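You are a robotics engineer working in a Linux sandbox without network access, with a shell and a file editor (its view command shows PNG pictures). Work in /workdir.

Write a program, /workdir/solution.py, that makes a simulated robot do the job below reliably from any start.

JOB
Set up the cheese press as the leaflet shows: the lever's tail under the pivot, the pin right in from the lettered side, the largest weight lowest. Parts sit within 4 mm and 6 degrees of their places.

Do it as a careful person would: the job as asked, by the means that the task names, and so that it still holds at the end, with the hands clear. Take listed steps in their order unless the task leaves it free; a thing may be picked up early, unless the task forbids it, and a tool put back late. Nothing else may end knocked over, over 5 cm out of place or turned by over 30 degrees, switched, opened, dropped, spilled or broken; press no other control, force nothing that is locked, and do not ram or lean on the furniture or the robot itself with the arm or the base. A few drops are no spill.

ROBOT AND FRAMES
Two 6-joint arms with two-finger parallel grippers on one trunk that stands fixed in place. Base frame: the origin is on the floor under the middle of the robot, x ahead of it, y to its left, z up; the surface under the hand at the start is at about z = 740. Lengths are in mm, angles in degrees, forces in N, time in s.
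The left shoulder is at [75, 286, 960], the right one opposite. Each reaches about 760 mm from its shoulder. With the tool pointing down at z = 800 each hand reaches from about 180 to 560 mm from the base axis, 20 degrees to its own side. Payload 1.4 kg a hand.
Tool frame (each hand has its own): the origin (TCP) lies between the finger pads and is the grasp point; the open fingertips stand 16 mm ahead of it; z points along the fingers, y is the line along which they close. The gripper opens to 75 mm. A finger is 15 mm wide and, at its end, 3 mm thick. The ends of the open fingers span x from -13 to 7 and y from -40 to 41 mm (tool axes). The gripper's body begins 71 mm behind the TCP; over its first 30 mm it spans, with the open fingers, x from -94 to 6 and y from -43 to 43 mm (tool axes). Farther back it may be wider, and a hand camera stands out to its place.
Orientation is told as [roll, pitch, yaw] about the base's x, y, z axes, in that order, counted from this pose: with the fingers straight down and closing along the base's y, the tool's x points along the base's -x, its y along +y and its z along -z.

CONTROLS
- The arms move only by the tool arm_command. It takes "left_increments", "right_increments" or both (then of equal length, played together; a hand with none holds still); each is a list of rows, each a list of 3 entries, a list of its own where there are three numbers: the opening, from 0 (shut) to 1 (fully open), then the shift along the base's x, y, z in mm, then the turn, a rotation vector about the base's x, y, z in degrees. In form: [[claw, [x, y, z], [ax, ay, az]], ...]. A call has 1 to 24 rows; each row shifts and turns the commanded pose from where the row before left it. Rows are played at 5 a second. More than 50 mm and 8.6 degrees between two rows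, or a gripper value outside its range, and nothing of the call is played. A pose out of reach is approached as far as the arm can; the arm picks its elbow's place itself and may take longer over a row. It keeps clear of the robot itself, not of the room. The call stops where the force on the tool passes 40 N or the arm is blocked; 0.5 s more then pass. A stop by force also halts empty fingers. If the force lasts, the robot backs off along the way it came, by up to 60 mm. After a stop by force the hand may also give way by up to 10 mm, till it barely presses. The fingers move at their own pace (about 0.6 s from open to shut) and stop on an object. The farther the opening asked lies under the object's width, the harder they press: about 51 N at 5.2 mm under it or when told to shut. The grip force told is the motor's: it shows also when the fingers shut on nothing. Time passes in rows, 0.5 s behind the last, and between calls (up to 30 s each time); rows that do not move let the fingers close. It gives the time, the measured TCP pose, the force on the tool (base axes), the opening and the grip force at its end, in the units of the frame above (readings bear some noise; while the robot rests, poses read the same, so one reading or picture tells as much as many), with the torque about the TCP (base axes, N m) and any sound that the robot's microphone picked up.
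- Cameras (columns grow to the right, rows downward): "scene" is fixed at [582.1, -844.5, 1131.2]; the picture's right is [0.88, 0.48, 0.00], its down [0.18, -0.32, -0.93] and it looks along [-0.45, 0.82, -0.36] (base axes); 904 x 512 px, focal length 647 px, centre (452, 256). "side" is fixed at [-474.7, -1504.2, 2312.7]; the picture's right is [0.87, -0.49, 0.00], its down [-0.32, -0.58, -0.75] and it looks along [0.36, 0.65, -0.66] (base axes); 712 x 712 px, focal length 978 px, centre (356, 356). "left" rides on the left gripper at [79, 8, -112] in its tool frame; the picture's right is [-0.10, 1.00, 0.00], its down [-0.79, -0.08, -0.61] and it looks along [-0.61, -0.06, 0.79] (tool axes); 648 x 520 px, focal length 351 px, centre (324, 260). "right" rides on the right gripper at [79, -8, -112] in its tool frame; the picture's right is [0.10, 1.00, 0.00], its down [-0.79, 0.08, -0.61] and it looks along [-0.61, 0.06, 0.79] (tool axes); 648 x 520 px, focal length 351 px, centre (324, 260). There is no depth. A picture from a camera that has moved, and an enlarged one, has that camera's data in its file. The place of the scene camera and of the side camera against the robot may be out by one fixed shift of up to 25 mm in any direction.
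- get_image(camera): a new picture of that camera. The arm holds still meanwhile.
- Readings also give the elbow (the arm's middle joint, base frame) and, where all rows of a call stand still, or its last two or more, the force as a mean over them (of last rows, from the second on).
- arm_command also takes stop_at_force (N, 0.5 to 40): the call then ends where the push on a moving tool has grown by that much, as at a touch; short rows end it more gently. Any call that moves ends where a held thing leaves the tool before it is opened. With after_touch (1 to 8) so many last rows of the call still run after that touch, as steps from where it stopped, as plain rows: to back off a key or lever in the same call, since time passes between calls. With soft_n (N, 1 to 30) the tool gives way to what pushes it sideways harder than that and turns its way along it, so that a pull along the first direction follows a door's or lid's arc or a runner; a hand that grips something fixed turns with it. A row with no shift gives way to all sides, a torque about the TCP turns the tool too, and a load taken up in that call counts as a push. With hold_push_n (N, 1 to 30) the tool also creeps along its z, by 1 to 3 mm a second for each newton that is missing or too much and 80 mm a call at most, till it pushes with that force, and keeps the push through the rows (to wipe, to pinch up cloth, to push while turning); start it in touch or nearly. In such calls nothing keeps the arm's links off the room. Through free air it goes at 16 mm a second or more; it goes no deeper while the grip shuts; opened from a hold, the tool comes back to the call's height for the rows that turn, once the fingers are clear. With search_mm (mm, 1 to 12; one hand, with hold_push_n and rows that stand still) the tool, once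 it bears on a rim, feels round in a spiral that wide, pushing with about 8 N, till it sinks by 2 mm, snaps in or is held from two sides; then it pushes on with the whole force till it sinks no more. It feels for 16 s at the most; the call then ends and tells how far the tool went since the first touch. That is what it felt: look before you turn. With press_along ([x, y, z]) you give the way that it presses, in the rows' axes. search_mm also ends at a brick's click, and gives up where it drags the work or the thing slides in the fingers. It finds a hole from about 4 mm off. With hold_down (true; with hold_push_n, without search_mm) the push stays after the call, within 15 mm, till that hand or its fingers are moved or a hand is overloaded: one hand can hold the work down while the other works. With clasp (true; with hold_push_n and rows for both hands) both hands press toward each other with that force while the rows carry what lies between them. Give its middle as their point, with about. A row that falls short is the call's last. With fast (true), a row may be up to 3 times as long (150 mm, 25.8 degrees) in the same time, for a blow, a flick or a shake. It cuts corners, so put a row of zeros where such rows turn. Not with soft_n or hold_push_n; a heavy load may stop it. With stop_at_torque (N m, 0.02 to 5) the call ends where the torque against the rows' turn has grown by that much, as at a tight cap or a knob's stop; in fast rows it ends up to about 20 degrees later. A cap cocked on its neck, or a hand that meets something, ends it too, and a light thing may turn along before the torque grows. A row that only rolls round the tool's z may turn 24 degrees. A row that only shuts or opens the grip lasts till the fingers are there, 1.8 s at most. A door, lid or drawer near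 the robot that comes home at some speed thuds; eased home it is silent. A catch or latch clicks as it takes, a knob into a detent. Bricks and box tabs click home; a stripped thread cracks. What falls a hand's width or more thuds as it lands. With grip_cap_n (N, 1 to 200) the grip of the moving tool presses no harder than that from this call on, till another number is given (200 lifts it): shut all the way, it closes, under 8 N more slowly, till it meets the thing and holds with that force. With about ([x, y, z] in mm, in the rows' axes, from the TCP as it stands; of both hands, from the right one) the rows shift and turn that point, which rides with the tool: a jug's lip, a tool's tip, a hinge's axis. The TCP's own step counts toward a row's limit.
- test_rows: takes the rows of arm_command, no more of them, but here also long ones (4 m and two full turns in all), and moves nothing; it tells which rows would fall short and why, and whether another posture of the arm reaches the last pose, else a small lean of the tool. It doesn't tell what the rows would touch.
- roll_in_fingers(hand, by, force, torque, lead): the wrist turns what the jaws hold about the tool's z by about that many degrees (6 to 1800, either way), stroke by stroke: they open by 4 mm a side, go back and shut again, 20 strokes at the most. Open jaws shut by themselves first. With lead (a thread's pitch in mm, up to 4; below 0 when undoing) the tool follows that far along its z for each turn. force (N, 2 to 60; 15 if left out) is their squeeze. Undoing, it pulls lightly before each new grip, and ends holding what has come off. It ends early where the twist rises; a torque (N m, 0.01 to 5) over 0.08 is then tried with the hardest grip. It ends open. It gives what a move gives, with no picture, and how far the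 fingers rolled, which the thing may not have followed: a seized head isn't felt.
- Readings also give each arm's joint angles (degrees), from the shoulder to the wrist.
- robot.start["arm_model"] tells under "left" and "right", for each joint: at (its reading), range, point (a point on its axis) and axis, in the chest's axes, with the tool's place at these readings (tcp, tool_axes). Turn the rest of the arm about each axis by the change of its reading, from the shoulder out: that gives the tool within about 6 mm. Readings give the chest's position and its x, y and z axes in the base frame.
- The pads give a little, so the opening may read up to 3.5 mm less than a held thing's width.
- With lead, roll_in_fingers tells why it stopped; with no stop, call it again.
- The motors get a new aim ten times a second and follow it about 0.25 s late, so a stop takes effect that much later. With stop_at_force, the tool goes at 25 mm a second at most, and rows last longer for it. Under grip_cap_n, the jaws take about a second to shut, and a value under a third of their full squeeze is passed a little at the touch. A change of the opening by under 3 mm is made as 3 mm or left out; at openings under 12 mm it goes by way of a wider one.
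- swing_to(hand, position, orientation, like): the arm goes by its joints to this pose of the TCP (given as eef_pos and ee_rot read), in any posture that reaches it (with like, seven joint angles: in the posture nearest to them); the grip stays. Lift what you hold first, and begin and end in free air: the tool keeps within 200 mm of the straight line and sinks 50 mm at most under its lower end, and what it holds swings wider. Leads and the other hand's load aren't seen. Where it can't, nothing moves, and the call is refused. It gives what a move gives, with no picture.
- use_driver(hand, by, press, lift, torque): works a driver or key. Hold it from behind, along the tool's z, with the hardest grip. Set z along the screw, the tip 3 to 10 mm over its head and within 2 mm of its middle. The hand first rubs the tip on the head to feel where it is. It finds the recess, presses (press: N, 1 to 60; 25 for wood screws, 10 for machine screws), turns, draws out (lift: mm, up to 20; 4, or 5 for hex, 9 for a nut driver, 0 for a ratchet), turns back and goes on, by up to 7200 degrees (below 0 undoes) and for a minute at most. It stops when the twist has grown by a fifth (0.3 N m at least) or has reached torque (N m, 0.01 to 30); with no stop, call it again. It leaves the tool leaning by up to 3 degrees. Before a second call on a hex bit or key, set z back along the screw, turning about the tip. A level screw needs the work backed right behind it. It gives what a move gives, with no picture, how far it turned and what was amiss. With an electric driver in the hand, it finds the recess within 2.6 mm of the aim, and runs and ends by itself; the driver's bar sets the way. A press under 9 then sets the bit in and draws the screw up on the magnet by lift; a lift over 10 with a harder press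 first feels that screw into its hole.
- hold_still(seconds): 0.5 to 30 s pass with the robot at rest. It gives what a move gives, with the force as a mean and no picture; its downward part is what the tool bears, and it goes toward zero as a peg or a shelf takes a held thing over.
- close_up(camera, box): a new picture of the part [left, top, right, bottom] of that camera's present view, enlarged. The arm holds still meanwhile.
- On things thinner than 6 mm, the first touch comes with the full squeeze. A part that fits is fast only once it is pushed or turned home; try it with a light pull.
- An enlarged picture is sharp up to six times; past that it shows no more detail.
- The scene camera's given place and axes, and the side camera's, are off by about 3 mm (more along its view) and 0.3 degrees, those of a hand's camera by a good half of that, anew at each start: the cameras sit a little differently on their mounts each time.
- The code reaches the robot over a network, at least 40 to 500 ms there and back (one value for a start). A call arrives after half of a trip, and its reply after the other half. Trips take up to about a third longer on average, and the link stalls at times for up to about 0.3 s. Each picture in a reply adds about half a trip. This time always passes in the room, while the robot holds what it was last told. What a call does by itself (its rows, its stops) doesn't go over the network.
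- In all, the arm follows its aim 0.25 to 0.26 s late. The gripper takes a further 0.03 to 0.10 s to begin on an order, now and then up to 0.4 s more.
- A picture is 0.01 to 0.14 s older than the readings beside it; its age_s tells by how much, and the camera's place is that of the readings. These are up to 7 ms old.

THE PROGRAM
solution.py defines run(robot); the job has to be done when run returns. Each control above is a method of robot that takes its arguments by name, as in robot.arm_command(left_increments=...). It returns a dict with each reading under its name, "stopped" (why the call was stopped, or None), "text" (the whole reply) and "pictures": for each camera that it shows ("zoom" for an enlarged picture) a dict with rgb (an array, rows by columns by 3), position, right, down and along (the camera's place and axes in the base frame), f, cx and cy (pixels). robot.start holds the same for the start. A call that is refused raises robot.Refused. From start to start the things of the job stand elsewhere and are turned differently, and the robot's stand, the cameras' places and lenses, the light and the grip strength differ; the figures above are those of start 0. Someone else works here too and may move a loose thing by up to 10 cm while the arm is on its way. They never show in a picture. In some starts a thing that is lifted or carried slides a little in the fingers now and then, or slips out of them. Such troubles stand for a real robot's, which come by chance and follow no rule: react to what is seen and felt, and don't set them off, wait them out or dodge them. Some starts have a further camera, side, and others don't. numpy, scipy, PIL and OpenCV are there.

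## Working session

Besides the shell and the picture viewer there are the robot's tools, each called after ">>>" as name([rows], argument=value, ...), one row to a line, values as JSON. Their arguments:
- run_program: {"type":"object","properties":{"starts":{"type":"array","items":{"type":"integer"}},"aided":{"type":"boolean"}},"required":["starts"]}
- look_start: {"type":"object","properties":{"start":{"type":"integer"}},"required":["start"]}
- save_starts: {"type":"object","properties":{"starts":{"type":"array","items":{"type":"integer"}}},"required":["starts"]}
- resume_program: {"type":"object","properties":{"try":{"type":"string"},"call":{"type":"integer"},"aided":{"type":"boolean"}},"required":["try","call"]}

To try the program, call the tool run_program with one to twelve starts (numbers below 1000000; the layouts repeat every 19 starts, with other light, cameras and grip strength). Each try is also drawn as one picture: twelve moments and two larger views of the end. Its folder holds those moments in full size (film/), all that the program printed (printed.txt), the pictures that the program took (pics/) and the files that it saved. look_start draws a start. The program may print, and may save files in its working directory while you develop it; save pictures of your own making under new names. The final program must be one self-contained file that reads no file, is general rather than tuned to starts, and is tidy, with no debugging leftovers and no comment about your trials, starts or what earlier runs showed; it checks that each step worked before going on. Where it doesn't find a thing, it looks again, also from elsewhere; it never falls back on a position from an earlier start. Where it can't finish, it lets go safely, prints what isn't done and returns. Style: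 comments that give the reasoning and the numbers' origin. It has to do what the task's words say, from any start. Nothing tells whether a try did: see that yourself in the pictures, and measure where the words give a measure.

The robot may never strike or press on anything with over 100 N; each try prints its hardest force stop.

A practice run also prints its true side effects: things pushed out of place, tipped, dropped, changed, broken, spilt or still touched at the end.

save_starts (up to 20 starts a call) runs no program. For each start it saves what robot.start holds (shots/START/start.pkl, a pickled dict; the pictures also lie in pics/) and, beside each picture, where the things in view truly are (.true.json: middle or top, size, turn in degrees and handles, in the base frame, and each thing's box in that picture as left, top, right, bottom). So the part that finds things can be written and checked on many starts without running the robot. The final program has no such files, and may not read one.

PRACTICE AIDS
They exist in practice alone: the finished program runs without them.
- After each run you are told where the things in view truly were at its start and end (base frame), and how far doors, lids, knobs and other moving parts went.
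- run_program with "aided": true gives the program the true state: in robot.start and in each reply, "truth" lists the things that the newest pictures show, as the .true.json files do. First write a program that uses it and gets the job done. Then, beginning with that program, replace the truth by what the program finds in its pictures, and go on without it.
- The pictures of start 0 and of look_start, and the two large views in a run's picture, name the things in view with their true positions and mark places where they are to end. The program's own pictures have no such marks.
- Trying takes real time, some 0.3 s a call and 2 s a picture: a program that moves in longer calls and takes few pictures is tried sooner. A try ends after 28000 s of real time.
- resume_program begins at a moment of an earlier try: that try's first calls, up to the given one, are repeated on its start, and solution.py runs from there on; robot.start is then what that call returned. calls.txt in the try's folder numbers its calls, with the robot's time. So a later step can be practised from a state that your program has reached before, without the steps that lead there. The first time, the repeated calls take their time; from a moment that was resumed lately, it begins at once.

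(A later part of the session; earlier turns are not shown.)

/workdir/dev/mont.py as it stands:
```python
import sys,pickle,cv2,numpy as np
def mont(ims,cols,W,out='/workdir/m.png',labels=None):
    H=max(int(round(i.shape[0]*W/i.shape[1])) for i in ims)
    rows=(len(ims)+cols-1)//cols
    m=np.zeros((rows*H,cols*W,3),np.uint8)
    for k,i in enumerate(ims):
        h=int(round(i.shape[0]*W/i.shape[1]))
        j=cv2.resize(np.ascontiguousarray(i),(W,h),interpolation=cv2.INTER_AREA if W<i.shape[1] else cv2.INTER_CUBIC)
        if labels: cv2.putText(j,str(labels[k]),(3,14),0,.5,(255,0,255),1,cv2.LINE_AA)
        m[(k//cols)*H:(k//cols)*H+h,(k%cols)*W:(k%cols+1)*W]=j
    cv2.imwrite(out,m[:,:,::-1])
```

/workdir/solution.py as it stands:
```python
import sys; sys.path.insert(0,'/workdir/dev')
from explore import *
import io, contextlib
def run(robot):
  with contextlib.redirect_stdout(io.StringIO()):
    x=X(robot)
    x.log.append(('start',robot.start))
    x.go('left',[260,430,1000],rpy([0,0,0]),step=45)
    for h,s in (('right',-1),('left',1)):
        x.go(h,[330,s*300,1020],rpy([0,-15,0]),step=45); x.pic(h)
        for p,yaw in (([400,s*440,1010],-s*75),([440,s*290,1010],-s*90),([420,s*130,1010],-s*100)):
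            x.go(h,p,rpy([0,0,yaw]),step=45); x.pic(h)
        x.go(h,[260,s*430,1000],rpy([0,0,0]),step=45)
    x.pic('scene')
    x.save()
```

>>> run_program(starts=[0,1,2,3,5,6,8,10,11,15,17,18], aided=true)

```text
start 0: the program ran to its end; ended at 29 s after 20 calls; force stops 0; side effects: none; picture: runs/006_start0/film.png
truly, at the start (base frame, mm): cheese press base middle [330.0, -42.0, 832.0], turned -87.0 degrees; whey pan middle [222.0, 231.0, 759.0], turned -88.0 degrees; draining plate middle [376.0, 237.0, 760.0], turned -88.0 degrees; cheese mold middle [212.0, -296.0, 784.0], turned -31.0 degrees; curd follower middle [335.0, -305.0, 768.0], turned -90.0 degrees; forked plunger middle [420.0, -305.0, 788.0], turned -90.0 degrees; press lever middle [292.0, 349.0, 787.0], turned 2.0 degrees; plunger pin middle [207.0, -417.0, 759.0], turned -90.0 degrees; large iron weight middle [285.0, -417.0, 757.0], turned -90.0 degrees; medium iron weight middle [355.0, -417.0, 757.0], turned -90.0 degrees; small iron weight middle [459.0, -382.0, 756.0], turned 131.0 degrees; cheese press parts board middle [305.0, -355.0, 752.0], turned -90.0 degrees; cheese press parts board middle [295.0, 264.0, 749.0], turned -88.0 degrees; cheese press leaflet middle [581.0, -13.0, 873.0], turned -90.0 degrees; blue t-shirt middle [485.0, -616.0, 768.0], its own corners (two of the hem, then the upper outer ends) [[422.0, -598.0, 742.0], [451.0, -685.0, 742.0], [481.0, -712.0, 741.0], [441.0, -534.0, 741.0]], the middle of its top edge [585.0, -637.0, 742.0], 20% lying open
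truly, at the end (base frame, mm): cheese press base middle [330.0, -42.0, 832.0], turned -87.0 degrees; whey pan middle [222.0, 231.0, 759.0], turned -88.0 degrees; draining plate middle [376.0, 237.0, 760.0], turned -88.0 degrees; cheese mold middle [212.0, -296.0, 784.0], turned -31.0 degrees; curd follower middle [335.0, -305.0, 768.0], turned -90.0 degrees; forked plunger middle [420.0, -305.0, 788.0], turned -90.0 degrees; press lever middle [292.0, 349.0, 787.0], turned 2.0 degrees; plunger pin middle [207.0, -417.0, 759.0], turned -90.0 degrees; large iron weight middle [285.0, -417.0, 757.0], turned -90.0 degrees; medium iron weight middle [355.0, -417.0, 757.0], turned -90.0 degrees; small iron weight middle [459.0, -382.0, 756.0], turned 131.0 degrees; cheese press parts board middle [305.0, -355.0, 752.0], turned -90.0 degrees; blue t-shirt middle [485.0, -616.0, 768.0], its own corners (two of the hem, then the upper outer ends) [[422.0, -598.0, 742.0], [451.0, -685.0, 742.0], [481.0, -712.0, 741.0], [441.0, -534.0, 741.0]], the middle of its top edge [585.0, -637.0, 742.0], 20% lying open; cheese press parts board middle [295.0, 264.0, 749.0], turned -88.0 degrees

start 1: the program ran to its end; ended at 31 s after 20 calls; force stops 0; side effects: none; picture: runs/006_start1/film.png
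truly, at the start (base frame, mm): cheese press base middle [448.0, 54.0, 832.0], turned -99.0 degrees; whey pan middle [374.0, 327.0, 759.0], turned -90.0 degrees; draining plate middle [519.0, 340.0, 760.0], turned -84.0 degrees; cheese mold middle [338.0, -193.0, 784.0], turned 87.0 degrees; curd follower middle [485.0, -205.0, 768.0], turned -90.0 degrees; forked plunger middle [570.0, -205.0, 788.0], turned -90.0 degrees; press lever middle [449.0, 441.0, 787.0], turned 0.0 degrees; plunger pin middle [357.0, -317.0, 759.0], turned -90.0 degrees; large iron weight middle [435.0, -317.0, 757.0], turned -90.0 degrees; medium iron weight middle [505.0, -317.0, 757.0], turned -90.0 degrees; small iron weight middle [574.0, -307.0, 757.0], turned -99.0 degrees; cheese press parts board middle [449.0, 356.0, 749.0], turned -90.0 degrees; cheese press parts board middle [455.0, -255.0, 752.0], turned -90.0 degrees; blue t-shirt middle [635.0, -516.0, 768.0], its own corners (two of the hem, then the upper outer ends) [[572.0, -498.0, 742.0], [601.0, -585.0, 742.0], [631.0, -612.0, 741.0], [591.0, -434.0, 741.0]], the middle of its top edge [735.0, -537.0, 742.0], 20% lying open
truly, at the end (base frame, mm): cheese press base middle [448.0, 54.0, 832.0], turned -99.0 degrees; whey pan middle [374.0, 327.0, 759.0], turned -90.0 degrees; draining plate middle [519.0, 340.0, 760.0], turned -84.0 degrees; cheese mold middle [338.0, -193.0, 784.0], turned 87.0 degrees; curd follower middle [485.0, -205.0, 768.0], turned -90.0 degrees; forked plunger middle [570.0, -205.0, 788.0], turned -90.0 degrees; press lever middle [449.0, 441.0, 787.0], turned 0.0 degrees; plunger pin middle [357.0, -317.0, 759.0], turned -90.0 degrees; large iron weight middle [435.0, -317.0, 757.0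], turned -90.0 degrees; medium iron weight middle [505.0, -317.0, 757.0], turned -90.0 degrees; small iron weight middle [574.0, -307.0, 757.0], turned -99.0 degrees; cheese press parts board middle [449.0, 356.0, 749.0], turned -90.0 degrees; cheese press parts board middle [455.0, -255.0, 752.0], turned -90.0 degrees; blue t-shirt middle [635.0, -516.0, 768.0], its own corners (two of the hem, then the upper outer ends) [[572.0, -498.0, 742.0], [601.0, -585.0, 742.0], [631.0, -612.0, 741.0], [591.0, -434.0, 741.0]], the middle of its top edge [735.0, -537.0, 742.0], 20% lying open

start 2: the program ran to its end; ended at 27 s after 20 calls; force stops 0; side effects: none; picture: runs/006_start2/film.png
truly, at the start (base frame, mm): cheese press base middle [506.0, -51.0, 832.0], turned -88.0 degrees; whey pan middle [419.0, 237.0, 759.0], turned -92.0 degrees; draining plate middle [574.0, 232.0, 760.0], turned -92.0 degrees; cheese mold middle [391.0, -301.0, 784.0], turned 35.0 degrees; curd follower middle [551.0, -282.0, 768.0], turned 108.0 degrees; forked plunger middle [650.0, -343.0, 788.0], turned -26.0 degrees; press lever middle [497.0, 350.0, 787.0], turned -2.0 degrees; plunger pin middle [407.0, -417.0, 759.0], turned -90.0 degrees; large iron weight middle [485.0, -417.0, 757.0], turned -90.0 degrees; medium iron weight middle [555.0, -417.0, 757.0], turned -90.0 degrees; small iron weight middle [644.0, -435.0, 757.0], turned 148.0 degrees; cheese press parts board middle [495.0, 265.0, 749.0], turned -92.0 degrees; cheese press parts board middle [505.0, -355.0, 752.0], turned -90.0 degrees
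truly, at the end (base frame, mm): cheese press base middle [506.0, -51.0, 832.0], turned -88.0 degrees; whey pan middle [419.0, 237.0, 759.0], turned -92.0 degrees; draining plate middle [574.0, 232.0, 760.0], turned -92.0 degrees; cheese mold middle [391.0, -301.0, 784.0], turned 35.0 degrees; curd follower middle [551.0, -282.0, 768.0], turned 108.0 degrees; forked plunger middle [650.0, -343.0, 788.0], turned -26.0 degrees; press lever middle [497.0, 350.0, 787.0], turned -2.0 degrees; plunger pin middle [407.0, -417.0, 759.0], turned -90.0 degrees; large iron weight middle [485.0, -417.0, 757.0], turned -90.0 degrees; medium iron weight middle [555.0, -417.0, 757.0], turned -90.0 degrees; small iron weight middle [644.0, -435.0, 757.0], turned 148.0 degrees; cheese press parts board middle [505.0, -355.0, 752.0], turned -90.0 degrees; cheese press parts board middle [495.0, 265.0, 749.0], turned -92.0 degrees

start 3: the program ran to its end; ended at 29 s after 20 calls; force stops 0; side effects: none; picture: runs/006_start3/film.png
truly, at the start (base frame, mm): cheese press base middle [491.0, -71.0, 832.0], turned -5.0 degrees; whey pan middle [386.0, 211.0, 759.0], turned -57.0 degrees; draining plate middle [551.0, 215.0, 760.0], turned -90.0 degrees; cheese mold middle [403.0, -307.0, 784.0], turned -177.0 degrees; curd follower middle [535.0, -305.0, 768.0], turned -90.0 degrees; forked plunger middle [620.0, -305.0, 788.0], turned -90.0 degrees; press lever middle [471.0, 331.0, 787.0], turned 0.0 degrees; plunger pin middle [407.0, -417.0, 759.0], turned -90.0 degrees; large iron weight middle [485.0, -417.0, 757.0], turned -90.0 degrees; medium iron weight middle [555.0, -417.0, 757.0], turned -90.0 degrees; small iron weight middle [632.0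, -361.0, 757.0], turned 32.0 degrees; cheese press parts board middle [471.0, 246.0, 749.0], turned -90.0 degrees; cheese press parts board middle [505.0, -355.0, 752.0], turned -90.0 degrees
truly, at the end (base frame, mm): cheese press base middle [491.0, -71.0, 832.0], turned -5.0 degrees; whey pan middle [386.0, 211.0, 759.0], turned -57.0 degrees; draining plate middle [551.0, 215.0, 760.0], turned -90.0 degrees; cheese mold middle [403.0, -307.0, 784.0], turned -177.0 degrees; curd follower middle [535.0, -305.0, 768.0], turned -90.0 degrees; forked plunger middle [620.0, -305.0, 788.0], turned -90.0 degrees; press lever middle [471.0, 331.0, 787.0], turned 0.0 degrees; plunger pin middle [407.0, -417.0, 759.0], turned -90.0 degrees; large iron weight middle [485.0, -417.0, 757.0], turned -90.0 degrees; medium iron weight middle [555.0, -417.0, 757.0], turned -90.0 degrees; small iron weight middle [632.0, -361.0, 757.0], turned 32.0 degrees; cheese press parts board middle [505.0, -355.0, 752.0], turned -90.0 degrees; cheese press parts board middle [471.0, 246.0, 749.0], turned -90.0 degrees

start 5: the program ran to its end; ended at 33 s after 20 calls; force stops 0; side effects: none; picture: runs/006_start5/film.png
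truly, at the start (base frame, mm): cheese press base middle [446.0, 40.0, 832.0], turned -1.0 degrees; whey pan middle [371.0, 383.0, 759.0], turned -93.0 degrees; draining plate middle [504.0, 275.0, 757.0], turned 174.0 degrees; cheese mold middle [325.0, -166.0, 784.0], turned -12.0 degrees; curd follower middle [485.0, -155.0, 768.0], turned -90.0 degrees; forked plunger middle [570.0, -155.0, 788.0], turned -90.0 degrees; press lever middle [451.0, 494.0, 787.0], turned -3.0 degrees; plunger pin middle [357.0, -267.0, 759.0], turned -90.0 degrees; large iron weight middle [435.0, -267.0, 757.0], turned -90.0 degrees; medium iron weight middle [505.0, -267.0, 757.0], turned -90.0 degrees; small iron weight middle [584.0, -277.0, 757.0], turned -49.0 degrees; cheese press parts board middle [455.0, -205.0, 752.0], turned -90.0 degrees; cheese press parts board middle [448.0, 409.0, 749.0], turned -93.0 degrees; blue t-shirt middle [635.0, -466.0, 768.0], its own corners (two of the hem, then the upper outer ends) [[572.0, -448.0, 742.0], [601.0, -535.0, 742.0], [631.0, -562.0, 741.0], [591.0, -383.0, 741.0]], the middle of its top edge [735.0, -487.0, 742.0], 20% lying open
truly, at the end (base frame, mm): cheese press base middle [446.0, 40.0, 832.0], turned -1.0 degrees; whey pan middle [371.0, 383.0, 759.0], turned -93.0 degrees; draining plate middle [504.0, 275.0, 757.0], turned 174.0 degrees; cheese mold middle [325.0, -166.0, 784.0], turned -12.0 degrees; curd follower middle [485.0, -155.0, 768.0], turned -90.0 degrees; forked plunger middle [570.0, -155.0, 788.0], turned -90.0 degrees; press lever middle [451.0, 494.0, 787.0], turned -3.0 degrees; plunger pin middle [357.0, -267.0, 759.0], turned -90.0 degrees; large iron weight middle [435.0, -267.0, 757.0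], turned -90.0 degrees; medium iron weight middle [505.0, -267.0, 757.0], turned -90.0 degrees; small iron weight middle [584.0, -277.0, 757.0], turned -49.0 degrees; cheese press parts board middle [448.0, 409.0, 749.0], turned -93.0 degrees; blue t-shirt middle [635.0, -466.0, 768.0], its own corners (two of the hem, then the upper outer ends) [[572.0, -448.0, 742.0], [601.0, -535.0, 742.0], [631.0, -562.0, 741.0], [591.0, -383.0, 741.0]], the middle of its top edge [735.0, -487.0, 742.0], 20% lying open; cheese press parts board middle [455.0, -205.0, 752.0], turned -90.0 degrees

start 6: the program ran to its end; ended at 27 s after 20 calls; force stops 0; side effects: none; picture: runs/006_start6/film.png
truly, at the start (base frame, mm): cheese press base middle [437.0, 53.0, 832.0], turned -169.0 degrees; whey pan middle [369.0, 322.0, 759.0], turned -71.0 degrees; draining plate middle [522.0, 290.0, 760.0], turned 1.0 degrees; cheese mold middle [370.0, -210.0, 784.0], turned -90.0 degrees; curd follower middle [484.0, -188.0, 768.0], turned -111.0 degrees; forked plunger middle [570.0, -205.0, 788.0], turned -90.0 degrees; press lever middle [425.0, 454.0, 787.0], turned 5.0 degrees; plunger pin middle [357.0, -317.0, 759.0], turned -90.0 degrees; large iron weight middle [435.0, -317.0, 757.0], turned -90.0 degrees; medium iron weight middle [505.0, -317.0, 757.0], turned -90.0 degrees; small iron weight middle [594.0, -329.0, 757.0], turned -177.0 degrees; cheese press parts board middle [434.0, 369.0, 749.0], turned -85.0 degrees; cheese press parts board middle [455.0, -255.0, 752.0], turned -90.0 degrees; blue t-shirt middle [635.0, -516.0, 768.0], its own corners (two of the hem, then the upper outer ends) [[572.0, -498.0, 742.0], [601.0, -585.0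, 742.0], [631.0, -612.0, 741.0], [591.0, -433.0, 741.0]], the middle of its top edge [735.0, -537.0, 742.0], 20% lying open; cheese press leaflet middle [722.0, 107.0, 873.0], turned -90.0 degrees
truly, at the end (base frame, mm): cheese press base middle [437.0, 53.0, 832.0], turned -169.0 degrees; whey pan middle [369.0, 322.0, 759.0], turned -71.0 degrees; draining plate middle [522.0, 290.0, 760.0], turned 1.0 degrees; cheese mold middle [370.0, -210.0, 784.0], turned -90.0 degrees; curd follower middle [484.0, -188.0, 768.0], turned -111.0 degrees; forked plunger middle [570.0, -205.0, 788.0], turned -90.0 degrees; press lever middle [425.0, 454.0, 787.0], turned 5.0 degrees; plunger pin middle [357.0, -317.0, 759.0], turned -90.0 degrees; large iron weight middle [435.0, -317.0, 757.0], turned -90.0 degrees; medium iron weight middle [505.0, -317.0, 757.0], turned -90.0 degrees; small iron weight middle [594.0, -329.0, 757.0], turned -177.0 degrees; cheese press parts board middle [434.0, 369.0, 749.0], turned -85.0 degrees; cheese press parts board middle [455.0, -255.0, 752.0], turned -90.0 degrees; blue t-shirt middle [635.0, -516.0, 768.0], its own corners (two of the hem, then the upper outer ends) [[572.0, -498.0, 742.0], [601.0, -585.0, 742.0], [631.0, -612.0, 741.0], [591.0, -433.0, 741.0]], the middle of its top edge [735.0, -537.0, 742.0], 20% lying open

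start 8: the program ran to its end; ended at 29 s after 20 calls; force stops 0; side effects: none; picture: runs/006_start8/film.png
truly, at the start (base frame, mm): cheese press base middle [384.0, -50.0, 832.0], turned -90.0 degrees; whey pan middle [267.0, 232.0, 759.0], turned -85.0 degrees; draining plate middle [422.0, 245.0, 760.0], turned -85.0 degrees; cheese mold middle [238.0, -304.0, 784.0], turned -137.0 degrees; curd follower middle [385.0, -305.0, 768.0], turned -90.0 degrees; forked plunger middle [482.0, -355.0, 788.0], turned -55.0 degrees; press lever middle [332.0, 353.0, 787.0], turned 5.0 degrees; plunger pin middle [257.0, -417.0, 759.0], turned -90.0 degrees; large iron weight middle [335.0, -417.0, 757.0], turned -90.0 degrees; medium iron weight middle [405.0, -417.0, 757.0], turned -90.0 degrees; small iron weight middle [478.0, -432.0, 757.0], turned 165.0 degrees; cheese press parts board middle [355.0, -355.0, 752.0], turned -90.0 degrees; cheese press parts board middle [340.0, 268.0, 749.0], turned -85.0 degrees; blue t-shirt middle [535.0, -616.0, 768.0], its own corners (two of the hem, then the upper outer ends) [[472.0, -598.0, 742.0], [501.0, -685.0, 742.0], [531.0, -712.0, 741.0], [491.0, -534.0, 741.0]], the middle of its top edge [635.0, -637.0, 742.0], 20% lying open; cheese press leaflet middle [629.0, -38.0, 873.0], turned -93.0 degrees
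truly, at the end (base frame, mm): cheese press base middle [384.0, -50.0, 832.0], turned -90.0 degrees; whey pan middle [267.0, 232.0, 759.0], turned -85.0 degrees; draining plate middle [422.0, 245.0, 760.0], turned -85.0 degrees; cheese mold middle [238.0, -304.0, 784.0], turned -137.0 degrees; curd follower middle [385.0, -305.0, 768.0], turned -90.0 degrees; forked plunger middle [482.0, -355.0, 788.0], turned -55.0 degrees; press lever middle [332.0, 353.0, 787.0], turned 5.0 degrees; plunger pin middle [257.0, -417.0, 759.0], turned -90.0 degrees; large iron weight middle [335.0, -417.0, 757.0], turned -90.0 degrees; medium iron weight middle [405.0, -417.0, 757.0], turned -90.0 degrees; small iron weight middle [478.0, -432.0, 757.0], turned 165.0 degrees; cheese press parts board middle [355.0, -355.0, 752.0], turned -90.0 degrees; cheese press parts board middle [340.0, 268.0, 749.0], turned -85.0 degrees; blue t-shirt middle [535.0, -616.0, 768.0], its own corners (two of the hem, then the upper outer ends) [[472.0, -598.0, 742.0], [501.0, -685.0, 742.0], [531.0, -712.0, 741.0], [491.0, -534.0, 741.0]], the middle of its top edge [635.0, -637.0, 742.0], 20% lying open

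start 10: the program ran to its end; ended at 26 s after 20 calls; force stops 0; side effects: none; picture: runs/006_start10/film.png
truly, at the start (base frame, mm): cheese press base middle [437.0, 97.0, 832.0], turned 5.0 degrees; whey pan middle [362.0, 285.0, 759.0], turned -90.0 degrees; draining plate middle [518.0, 327.0, 760.0], turned -85.0 degrees; cheese mold middle [333.0, -193.0, 784.0], turned -60.0 degrees; curd follower middle [485.0, -205.0, 768.0], turned -90.0 degrees; forked plunger middle [570.0, -205.0, 788.0], turned -90.0 degrees; press lever middle [428.0, 435.0, 787.0], turned 5.0 degrees; plunger pin middle [357.0, -317.0, 759.0], turned -90.0 degrees; large iron weight middle [435.0, -317.0, 757.0], turned -90.0 degrees; medium iron weight middle [505.0, -317.0, 757.0], turned -90.0 degrees; small iron weight middle [595.0, -269.0, 757.0], turned 168.0 degrees; cheese press parts board middle [436.0, 351.0, 749.0], turned -85.0 degrees; cheese press parts board middle [455.0, -255.0, 752.0], turned -90.0 degrees; blue t-shirt middle [635.0, -516.0, 768.0], its own corners (two of the hem, then the upper outer ends) [[572.0, -498.0, 742.0], [601.0, -585.0, 742.0], [631.0, -612.0, 741.0], [591.0, -434.0, 741.0]], the middle of its top edge [735.0, -537.0, 742.0], 20% lying open
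truly, at the end (base frame, mm): cheese press base middle [437.0, 97.0, 832.0], turned 5.0 degrees; whey pan middle [362.0, 285.0, 759.0], turned -90.0 degrees; draining plate middle [518.0, 327.0, 760.0], turned -85.0 degrees; cheese mold middle [333.0, -193.0, 784.0], turned -60.0 degrees; curd follower middle [485.0, -205.0, 768.0], turned -90.0 degrees; forked plunger middle [570.0, -205.0, 788.0], turned -90.0 degrees; press lever middle [428.0, 435.0, 787.0], turned 5.0 degrees; plunger pin middle [357.0, -317.0, 759.0], turned -90.0 degrees; large iron weight middle [435.0, -317.0, 757.0], turned -90.0 degrees; medium iron weight middle [505.0, -317.0, 757.0], turned -90.0 degrees; small iron weight middle [595.0, -269.0, 757.0], turned 168.0 degrees; cheese press parts board middle [436.0, 351.0, 749.0], turned -85.0 degrees; cheese press parts board middle [455.0, -255.0, 752.0], turned -90.0 degrees; blue t-shirt middle [635.0, -516.0, 768.0], its own corners (two of the hem, then the upper outer ends) [[572.0, -498.0, 742.0], [601.0, -585.0, 742.0], [631.0, -612.0, 741.0], [591.0, -434.0, 741.0]], the middle of its top edge [735.0, -537.0, 742.0], 20% lying open

start 11: the program ran to its end; ended at 32 s after 20 calls; force stops 0; side effects: none; picture: runs/006_start11/film.png
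truly, at the start (base frame, mm): cheese press base middle [385.0, -99.0, 832.0], turned -178.0 degrees; whey pan middle [300.0, 162.0, 759.0], turned -18.0 degrees; draining plate middle [457.0, 193.0, 760.0], turned -91.0 degrees; cheese mold middle [296.0, -289.0, 784.0], turned 139.0 degrees; curd follower middle [435.0, -305.0, 768.0], turned -90.0 degrees; forked plunger middle [545.0, -354.0, 788.0], turned 57.0 degrees; press lever middle [377.0, 309.0, 787.0], turned -1.0 degrees; plunger pin middle [307.0, -417.0, 759.0], turned -90.0 degrees; large iron weight middle [385.0, -417.0, 757.0], turned -90.0 degrees; medium iron weight middle [455.0, -417.0, 757.0], turned -90.0 degrees; small iron weight middle [548.0, -417.0, 757.0], turned -93.0 degrees; cheese press parts board middle [377.0, 224.0, 749.0], turned -91.0 degrees; cheese press parts board middle [405.0, -355.0, 752.0], turned -90.0 degrees; blue t-shirt middle [585.0, -616.0, 768.0], its own corners (two of the hem, then the upper outer ends) [[522.0, -598.0, 742.0], [551.0, -685.0, 742.0], [581.0, -712.0, 741.0], [541.0, -534.0, 741.0]], the middle of its top edge [685.0, -637.0, 742.0], 20% lying open
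truly, at the end (base frame, mm): cheese press base middle [385.0, -99.0, 832.0], turned -178.0 degrees; whey pan middle [300.0, 162.0, 759.0], turned -18.0 degrees; draining plate middle [457.0, 193.0, 760.0], turned -91.0 degrees; cheese mold middle [296.0, -289.0, 784.0], turned 139.0 degrees; curd follower middle [435.0, -305.0, 768.0], turned -90.0 degrees; forked plunger middle [545.0, -354.0, 788.0], turned 57.0 degrees; press lever middle [377.0, 309.0, 787.0], turned -1.0 degrees; plunger pin middle [307.0, -417.0, 759.0], turned -90.0 degrees; large iron weight middle [385.0, -417.0, 757.0], turned -90.0 degrees; medium iron weight middle [455.0, -417.0, 757.0], turned -90.0 degrees; small iron weight middle [548.0, -417.0, 757.0], turned -93.0 degrees; cheese press parts board middle [405.0, -355.0, 752.0], turned -90.0 degrees; cheese press parts board middle [377.0, 224.0, 749.0], turned -91.0 degrees; blue t-shirt middle [585.0, -616.0, 768.0], its own corners (two of the hem, then the upper outer ends) [[522.0, -598.0, 742.0], [551.0, -685.0, 742.0], [581.0, -712.0, 741.0], [541.0, -534.0, 741.0]], the middle of its top edge [685.0, -637.0, 742.0], 20% lying open

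start 15: the program ran to its end; ended at 30 s after 20 calls; force stops 0; side effects: none; picture: runs/006_start15/film.png
truly, at the start (base frame, mm): cheese press base middle [528.0, -115.0, 832.0], turned -90.0 degrees; whey pan middle [415.0, 179.0, 759.0], turned -88.0 degrees; draining plate middle [571.0, 160.0, 760.0], turned -19.0 degrees; cheese mold middle [420.0, -360.0, 784.0], turned -90.0 degrees; curd follower middle [535.0, -355.0, 768.0], turned -90.0 degrees; forked plunger middle [620.0, -355.0, 788.0], turned -90.0 degrees; press lever middle [486.0, 296.0, 787.0], turned 2.0 degrees; plunger pin middle [407.0, -467.0, 759.0], turned -90.0 degrees; large iron weight middle [485.0, -467.0, 757.0], turned -90.0 degrees; medium iron weight middle [555.0, -467.0, 757.0], turned -90.0 degrees; small iron weight middle [615.0, -425.0, 757.0], turned 165.0 degrees; cheese press parts board middle [489.0, 211.0, 749.0], turned -88.0 degrees; cheese press parts board middle [505.0, -405.0, 752.0], turned -90.0 degrees
truly, at the end (base frame, mm): cheese press base middle [528.0, -115.0, 832.0], turned -90.0 degrees; whey pan middle [415.0, 179.0, 759.0], turned -88.0 degrees; draining plate middle [571.0, 160.0, 760.0], turned -19.0 degrees; cheese mold middle [420.0, -360.0, 784.0], turned -90.0 degrees; curd follower middle [535.0, -355.0, 768.0], turned -90.0 degrees; forked plunger middle [620.0, -355.0, 788.0], turned -90.0 degrees; press lever middle [486.0, 296.0, 787.0], turned 2.0 degrees; plunger pin middle [407.0, -467.0, 759.0], turned -90.0 degrees; large iron weight middle [485.0, -467.0, 757.0], turned -90.0 degrees; medium iron weight middle [555.0, -467.0, 757.0], turned -90.0 degrees; small iron weight middle [615.0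, -425.0, 757.0], turned 165.0 degrees; cheese press parts board middle [505.0, -405.0, 752.0], turned -90.0 degrees; cheese press parts board middle [489.0, 211.0, 749.0], turned -88.0 degrees

start 17: the program ran to its end; ended at 30 s after 20 calls; force stops 0; side effects: none; picture: runs/006_start17/film.png
truly, at the start (base frame, mm): cheese press base middle [395.0, -96.0, 832.0], turned -79.0 degrees; whey pan middle [243.0, 198.0, 759.0], turned 84.0 degrees; draining plate middle [426.0, 179.0, 760.0], turned -95.0 degrees; cheese mold middle [270.0, -360.0, 784.0], turned -90.0 degrees; curd follower middle [385.0, -355.0, 768.0], turned -90.0 degrees; forked plunger middle [470.0, -355.0, 788.0], turned -90.0 degrees; press lever middle [354.0, 300.0, 787.0], turned -5.0 degrees; plunger pin middle [257.0, -467.0, 759.0], turned -90.0 degrees; large iron weight middle [335.0, -467.0, 757.0], turned -90.0 degrees; medium iron weight middle [405.0, -467.0, 757.0], turned -90.0 degrees; small iron weight middle [465.0, -467.0, 757.0], turned -90.0 degrees; cheese press parts board middle [355.0, -405.0, 752.0], turned -90.0 degrees; cheese press parts board middle [349.0, 215.0, 749.0], turned -95.0 degrees; cheese press leaflet middle [631.0, -97.0, 873.0], turned -91.0 degrees
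truly, at the end (base frame, mm): cheese press base middle [395.0, -96.0, 832.0], turned -79.0 degrees; whey pan middle [243.0, 198.0, 759.0], turned 84.0 degrees; draining plate middle [426.0, 179.0, 760.0], turned -95.0 degrees; cheese mold middle [270.0, -360.0, 784.0], turned -90.0 degrees; curd follower middle [385.0, -355.0, 768.0], turned -90.0 degrees; forked plunger middle [470.0, -355.0, 788.0], turned -90.0 degrees; press lever middle [354.0, 300.0, 787.0], turned -5.0 degrees; plunger pin middle [257.0, -467.0, 759.0], turned -90.0 degrees; large iron weight middle [335.0, -467.0, 757.0], turned -90.0 degrees; medium iron weight middle [405.0, -467.0, 757.0], turned -90.0 degrees; small iron weight middle [465.0, -467.0, 757.0], turned -90.0 degrees; cheese press parts board middle [355.0, -405.0, 752.0], turned -90.0 degrees; blue t-shirt middle [535.0, -666.0, 768.0], its own corners (two of the hem, then the upper outer ends) [[472.0, -648.0, 742.0], [501.0, -735.0, 742.0], [531.0, -762.0, 741.0], [491.0, -584.0, 741.0]], the middle of its top edge [635.0, -687.0, 742.0], 20% lying open; cheese press parts board middle [349.0, 215.0, 749.0], turned -95.0 degrees

start 18: the program ran to its end; ended at 26 s after 20 calls; force stops 0; side effects: none; picture: runs/006_start18/film.png
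truly, at the start (base frame, mm): cheese press base middle [344.0, 97.0, 832.0], turned -100.0 degrees; whey pan middle [250.0, 365.0, 759.0], turned 1.0 degrees; draining plate middle [410.0, 364.0, 760.0], turned 14.0 degrees; cheese mold middle [270.0, -160.0, 784.0], turned -90.0 degrees; curd follower middle [385.0, -155.0, 768.0], turned -90.0 degrees; forked plunger middle [479.0, -211.0, 788.0], turned 149.0 degrees; press lever middle [354.0, 490.0, 787.0], turned 0.0 degrees; plunger pin middle [257.0, -267.0, 759.0], turned -90.0 degrees; large iron weight middle [335.0, -267.0, 757.0], turned -90.0 degrees; medium iron weight middle [433.0, -282.0, 757.0], turned 105.0 degrees; small iron weight middle [496.0, -273.0, 757.0], turned -88.0 degrees; cheese press parts board middle [355.0, 405.0, 749.0], turned -90.0 degrees; cheese press parts board middle [355.0, -205.0, 752.0], turned -90.0 degrees; blue t-shirt middle [535.0, -466.0, 768.0], its own corners (two of the hem, then the upper outer ends) [[472.0, -448.0, 742.0], [501.0, -535.0, 742.0], [531.0, -562.0, 741.0], [491.0, -384.0, 741.0]], the middle of its top edge [635.0, -487.0, 742.0], 20% lying open; cheese press leaflet middle [638.0, 65.0, 873.0], turned -86.0 degrees
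truly, at the end (base frame, mm): cheese press base middle [344.0, 97.0, 832.0], turned -100.0 degrees; whey pan middle [250.0, 365.0, 759.0], turned 1.0 degrees; draining plate middle [410.0, 364.0, 760.0], turned 14.0 degrees; cheese mold middle [270.0, -160.0, 784.0], turned -90.0 degrees; curd follower middle [385.0, -155.0, 768.0], turned -90.0 degrees; forked plunger middle [479.0, -211.0, 788.0], turned 149.0 degrees; press lever middle [354.0, 490.0, 787.0], turned 0.0 degrees; plunger pin middle [257.0, -267.0, 759.0], turned -90.0 degrees; large iron weight middle [335.0, -267.0, 757.0], turned -90.0 degrees; medium iron weight middle [433.0, -282.0, 757.0], turned 105.0 degrees; small iron weight middle [496.0, -273.0, 757.0], turned -88.0 degrees; cheese press parts board middle [355.0, 405.0, 749.0], turned -90.0 degrees; blue t-shirt middle [535.0, -466.0, 768.0], its own corners (two of the hem, then the upper outer ends) [[472.0, -448.0, 742.0], [501.0, -535.0, 742.0], [531.0, -562.0, 741.0], [491.0, -384.0, 741.0]], the middle of its top edge [635.0, -487.0, 742.0], 20% lying open; cheese press parts board middle [355.0, -205.0, 752.0], turned -90.0 degrees
```

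```bash
ls /workdir/runs
```

```text
002_start1
003_start4
004_start14
004_start9
005_start9
006_start0
006_start1
006_start10
006_start11
006_start15
006_start17
006_start18
006_start2
006_start3
006_start5
006_start6
006_start8
```

```bash
cd /workdir/dev; cat > t13.py <<'EOF'
from mont import *
L=pickle.load(open(f'../runs/006_start{sys.argv[1]}/log.pkl','rb'))
ims=[e[3]['rgb'] for e in L if e[0]=='pic']
mont(ims,3,520)
print([ (e[4][e[1]+'_eef_pos'],e[4][e[1]+'_ee_rot']) for e in L if e[0]=='pic' and e[1]!='scene'])
p=L[0][1]['pictures']['left']; print({k:v for k,v in p.items() if k!='rgb'}); print([k for k in L[0][1]])
EOF
python3 t13.py 2
```

```text
[([325.0, -298.7, 1019.5], [0.1, -14.4, 0.5]), ([400.7, -439.3, 1010.8], [-0.3, -0.6, 74.2]), ([440.2, -287.5, 1009.4], [-0.8, -0.5, 90.2]), ([427.3, -209.9, 1007.4], [-0.5, -0.4, 95.3]), ([326.6, 298.0, 1020.6], [-0.3, -14.4, -0.7]), ([401.8, 439.0, 1010.3], [0.6, -0.5, -74.2]), ([440.8, 289.4, 1009.6], [1.0, -0.6, -90.5]), ([432.1, 219.6, 1008.6], [1.1, -0.7, -95.1])]
{'position': array([ 237.5,  118. , 1095.9]), 'right': array([ 0.1047,  0.9945, -0.0076]), 'down': array([ 0.7837, -0.0777,  0.6162]), 'along': array([ 0.6123, -0.0705, -0.7875]), 'f': 351.0, 'cx': 324.0, 'cy': 260.0, 'age_s': 0.044}
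['stopped', 'text', 't', 'left_eef_pos', 'left_ee_rot', 'left_wrist_force', 'left_torque', 'left_opening', 'left_gripper_force', 'left_joint angles', 'left_elbow', 'right_eef_pos', 'right_ee_rot', 'right_wrist_force', 'right_torque', 'right_opening', 'right_gripper_force', 'right_joint angles', 'right_elbow', 'chest position', 'chest axes', 'truth', 'pictures', 'arm_model']
```

View /workdir/m.png

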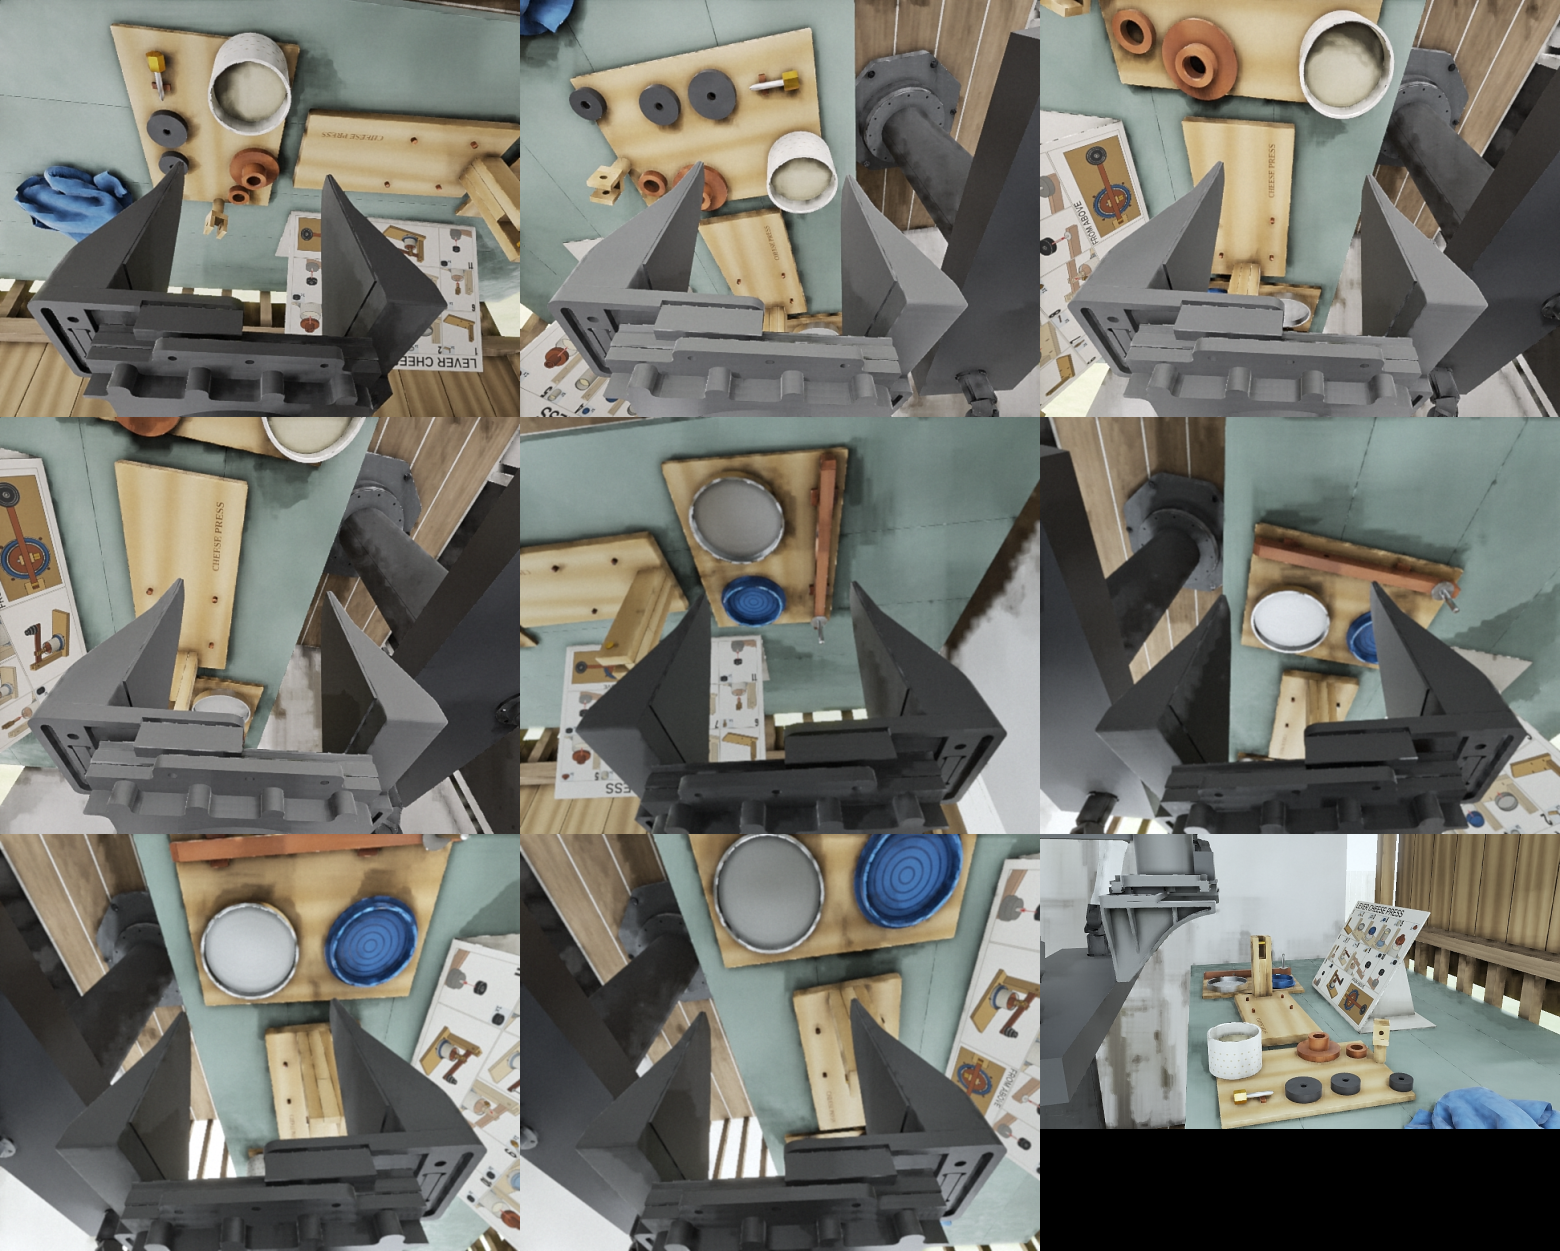

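```bash
cd /workdir/dev; cat > t14.py <<'EOF'
import pickle,sys,numpy as np
for s in (2,0,5):
  L=pickle.load(open(f'../runs/006_start{s}/log.pkl','rb'))
  for e in L:
    if e[0]=='go':
        r=e[4]; h=e[1]
        if s==2 or np.abs(np.array(r[h+'_eef_pos'])-e[2]).max()>10: print(s,h,e[2],r[h+'_eef_pos'],r[h+'_ee_rot'],r[h+'_joint angles'],r['stopped'],r['t'],r['text'][:r['text'].find('t: ')][:200].replace('\n',' '))
m=L[0][1]['arm_model']['right']; print(m['range'])
EOF
python3 t14.py; head -c 1500 ../runs/006_start2/calls.txt
```

```text
2 left [ 260.  430. 1000.] [260.3, 430.5, 1001.1] [0.4, -0.3, 0.7] [-28.1, 0.8, 0.0, 98.9, 79.8, 90.3, -27.3] None 2.4 
2 right [ 330. -300. 1020.] [325.0, -298.7, 1019.5] [0.1, -14.4, 0.5] [0.2, -4.6, 0.0, 99.2, 71.0, 89.8, -0.3] None 4.2 
2 right [ 400. -440. 1010.] [400.7, -439.3, 1010.8] [-0.3, -0.6, 74.2] [-15.6, 21.4, 0.0, 71.9, 86.3, 89.4, -89.8] None 7.7 
2 right [ 440. -290. 1010.] [440.2, -287.5, 1009.4] [-0.8, -0.5, 90.2] [8.3, 25.5, 0.0, 66.4, 87.2, 89.7, -81.9] None 9.3 
2 right [ 420. -130. 1010.] [427.3, -209.9, 1007.4] [-0.5, -0.4, 95.3] [20.1, 26.5, 0.0, 65.4, 87.5, 89.8, -75.2] None 10.6 
2 right [ 260. -430. 1000.] [267.7, -509.3, 996.1] [-0.4, -0.3, -4.7] [-40.1, 12.3, 0.0, 87.2, 80.1, 90.2, -35.5] None 14.8 
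2 left [ 330.  300. 1020.] [326.6, 298.0, 1020.6] [-0.3, -14.4, -0.7] [0.2, -4.2, 0.0, 98.6, 71.2, 89.6, -0.5] None 16.4 
2 left [ 400.  440. 1010.] [401.8, 439.0, 1010.3] [0.6, -0.5, -74.2] [-15.5, 21.4, 0.0, 72.1, 85.9, 89.5, -89.7] None 19.8 
2 left [ 440.  290. 1010.] [440.8, 289.4, 1009.6] [1.0, -0.6, -90.5] [8.0, 25.3, 0.0, 66.6, 87.1, 89.5, -82.5] None 21.5 
2 left [ 420.  130. 1010.] [432.1, 219.6, 1008.6] [1.1, -0.7, -95.1] [18.5, 26.3, 0.0, 65.5, 87.1, 89.6, -76.6] None 22.5 
2 left [ 260.  430. 1000.] [268.6, 520.4, 997.2] [0.5, 0.0, 4.9] [-41.4, 14.3, 0.0, 84.6, 80.8, 90.4, -36.5] None 26.7 
0 right [ 420. -130. 1010.] [427.7, -209.7, 1007.4] [-0.6, -0.6, 95.6] [20.0, 26.5, 0.0, 65.4, 87.4, 89.6, -75.6] None 11.3 
0 right [ 260. -430. 1000.] [269.0, -511.4, 998.1] [-0.8, 0.0, -4.4] [-40.0, 12.8, 0.0, 86.2, 80.5, 90.6, -35.7] None 15.8 
0 left [ 420.  130. 1010.] [434.2, 239.5, 1008.8] [0.7, -0.5, -93.6] [15.6, 25.9, 0.0, 65.9, 87.3, 89.7, -78.0] None 24.5 
0 left [ 260.  430. 1000.] [273.0, 541.3, 999.0] [1.0, -0.4, 6.5] [-43.5, 17.9, 0.0, 79.4, 81.8, 90.6, -37.0] None 29.0 
5 right [ 420. -130. 1010.] [427.9, -209.5, 1008.5] [-0.7, -0.4, 95.5] [20.2, 26.5, 0.0, 65.2, 87.6, 89.8, -75.3] None 12.4 
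5 right [ 260. -430. 1000.] [267.9, -509.2, 999.1] [-0.5, -0.2, -4.7] [-40.0, 12.4, 0.0, 86.5, 80.7, 90.3, -35.4] None 17.2 
5 left [ 420.  130. 1010.] [427.3, 191.3, 1006.0] [0.6, -0.4, -96.5] [22.7, 27.9, 0.0, 63.7, 87.7, 89.8, -73.8] None 27.2 
5 left [ 260.  430. 1000.] [263.5, 489.8, 996.4] [0.3, 0.2, 3.3] [-37.7, 9.1, 0.0, 91.1, 79.8, 90.4, -34.4] None 32.2 
[[-148.0, 173.0], [-88.0, 118.0], [0.0, 0.0], [2.0, 175.0], [-88.0, 88.0], [2.0, 178.0], [-118.0, 118.0]]
1 2.4 s arm_command
2 4.2 s arm_command
3 4.3 s get_image
4 7.7 s arm_command
5 7.8 s get_image
6 9.3 s arm_command
7 9.4 s get_image
8 10.6 s arm_command
9 10.6 s get_image
10 14.8 s arm_command
11 16.4 s arm_command
12 16.4 s get_image
13 19.8 s arm_command
14 19.9 s get_image
15 21.5 s arm_command
16 21.5 s get_image
17 22.5 s arm_command
18 22.6 s get_image
19 26.7 s arm_command
20 26.8 s get_image
```

```bash
cd /workdir/dev; python3 - <<'EOF'
import pickle
L=pickle.load(open(f'../runs/006_start2/log.pkl','rb'))
g=[e for e in L if e[0]=='go']
print(g[4][4]['text'][:1500]); print([k for k in g[4][4]]); print('-----'); print(g[3][4]['text'][:100],'...',g[3][4]['text'][-300:])
EOF
cat ../runs/005_start9/solution.py 2>/dev/null | head -50; ls ../runs/005_start9
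```

```text
t: 10.6
left_eef_pos: [260.3, 430.5, 1001.5]
left_ee_rot: [0.3, -0.2, 0.5]
left_wrist_force: [-2.2, -0.6, -1.1]
left_torque: [0.06, -0.01, 0.07]
left_opening: 75.0
left_gripper_force: 0.0
left_joint angles: [-28.1, 0.9, 0.0, 98.8, 80.0, 90.2, -27.6]
left_elbow: [81.0, 311.2, 1223.9]
right_eef_pos: [427.3, -209.9, 1007.4]
right_ee_rot: [-0.5, -0.4, 95.3]
right_wrist_force: [-5.0, -2.2, -1.7]
right_torque: [-0.04, 0.04, 0.06]
right_opening: 75.0
right_gripper_force: 0.2
right_joint angles: [20.1, 26.5, 0.0, 65.4, 87.5, 89.8, -75.2]
right_elbow: [189.1, -252.8, 1196.1]
right hand out of reach, approached as far as the arm can: row 3 (row 3: joint 4 at its end (1 is at the shoulder); short by 41.0 mm and 3.0 degrees)
right joints allow a turn about the tool's z of: [0.0, -40.0]
chest position: [0.1, 0.0, 960.0]
chest axes: [[1.0, 0.0, 0.0], [0.0, 1.0, 0.0], [0.0, 0.0, 1.0]]
['stopped', 'text', 't', 'left_eef_pos', 'left_ee_rot', 'left_wrist_force', 'left_torque', 'left_opening', 'left_gripper_force', 'left_joint angles', 'left_elbow', 'right_eef_pos', 'right_ee_rot', 'right_wrist_force', 'right_torque', 'right_opening', 'right_gripper_force', 'right_joint angles', 'right_elbow', 'right hand out of reach, approached as far as the arm can', "right joints allow a turn about the tool's z of", 'chest position', 'chest axes', 'truth']
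-----
t: 9.3
left_eef_pos: [260.3, 430.4, 1001.4]
left_ee_rot: [0.3, -0.2, 0.5]
left_wrist_force: [-2.4, - ... ht_opening: 75.0
right_gripper_force: 0.1
right_joint angles: [8.3, 25.5, 0.0, 66.4, 87.2, 89.7, -81.9]
right_elbow: [192.1, -280.8, 1198.0]
right joints allow a turn about the tool's z of: [0.0, -30.0]
chest position: [0.1, 0.0, 960.0]
chest axes: [[1.0, 0.0, 0.0], [0.0, 1.0, 0.0], [0.0, 0.0, 1.0]]
import sys; sys.path.insert(0,'/workdir/dev')
from explore import *
from meas import frame,apply,unit,inv,rotvec,tool
J=[0,1,3,4,5,6]
def fk(m,q,chest):
    T=frame(chest)
    for j,a in zip(J,q):
        p=np.array(m['point'][j]); ax=unit(m['axis'][j])
        T=T@frame(p,ax*(a-m['at'][j]))@frame(-p)
    return T@frame(m['tcp'],Rot.from_matrix(np.array(m['tool_axes']).T).as_matrix())
def run(robot):
    h='right'; m=robot.start['arm_model'][h]; ch=robot.start['chest position']
    log=[]; st={'q':np.array(m['at'])[J]}
    def rows(qs,tag,**kw):
        R=[]
        for q in qs:
            A=fk(m,st['q'],ch); B=fk(m,q,ch); st['q']=np.array(q,float)
            R.append([1,list(B[:3,3]-A[:3,3]),list(rotvec(B@inv(A)))])
        r=robot.arm_command(right_increments=R,**kw); log.append((tag,st['q'].copy(),fk(m,st['q'],ch),{k:v for k,v in r.items() if k!='pictures'})); return r
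    q0=np.array([15,35,75,45,100,30.]); rows(list(np.linspace(st['q'],q0,21)[1:]),'go')
    for i in range(4): rows([q0],'wait')
    for j in range(6):
        e=np.eye(6)[j]*(.15 if j<3 else .3)
        for s in [1]*10+[-1]*14+[1]*4: rows([st['q']+s*e],f'j{j}')
    rng=np.random.default_rng(0)
    for k in range(6):
        q1=q0+rng.uniform(-8,8,6); rows(list(np.linspace(st['q'],q1,9)[1:]),'go')
        rows([q1],'wait'); r=robot.hold_still(seconds=3); log.append(('still',q1,fk(m,q1,ch),r))
        rows([q1+np.array([.8,.8,.8,1.4,1.4,1.4])*a for a in (1,1,-.8,-.8,.6,.6,-.45,-.45,.3,.3,-.15,-.15,0)],'dither')
    pickle.dump(log,open('log.pkl','wb'))
calls.txt
film
film.png
log.pkl
pics
printed.txt
solution.py
```

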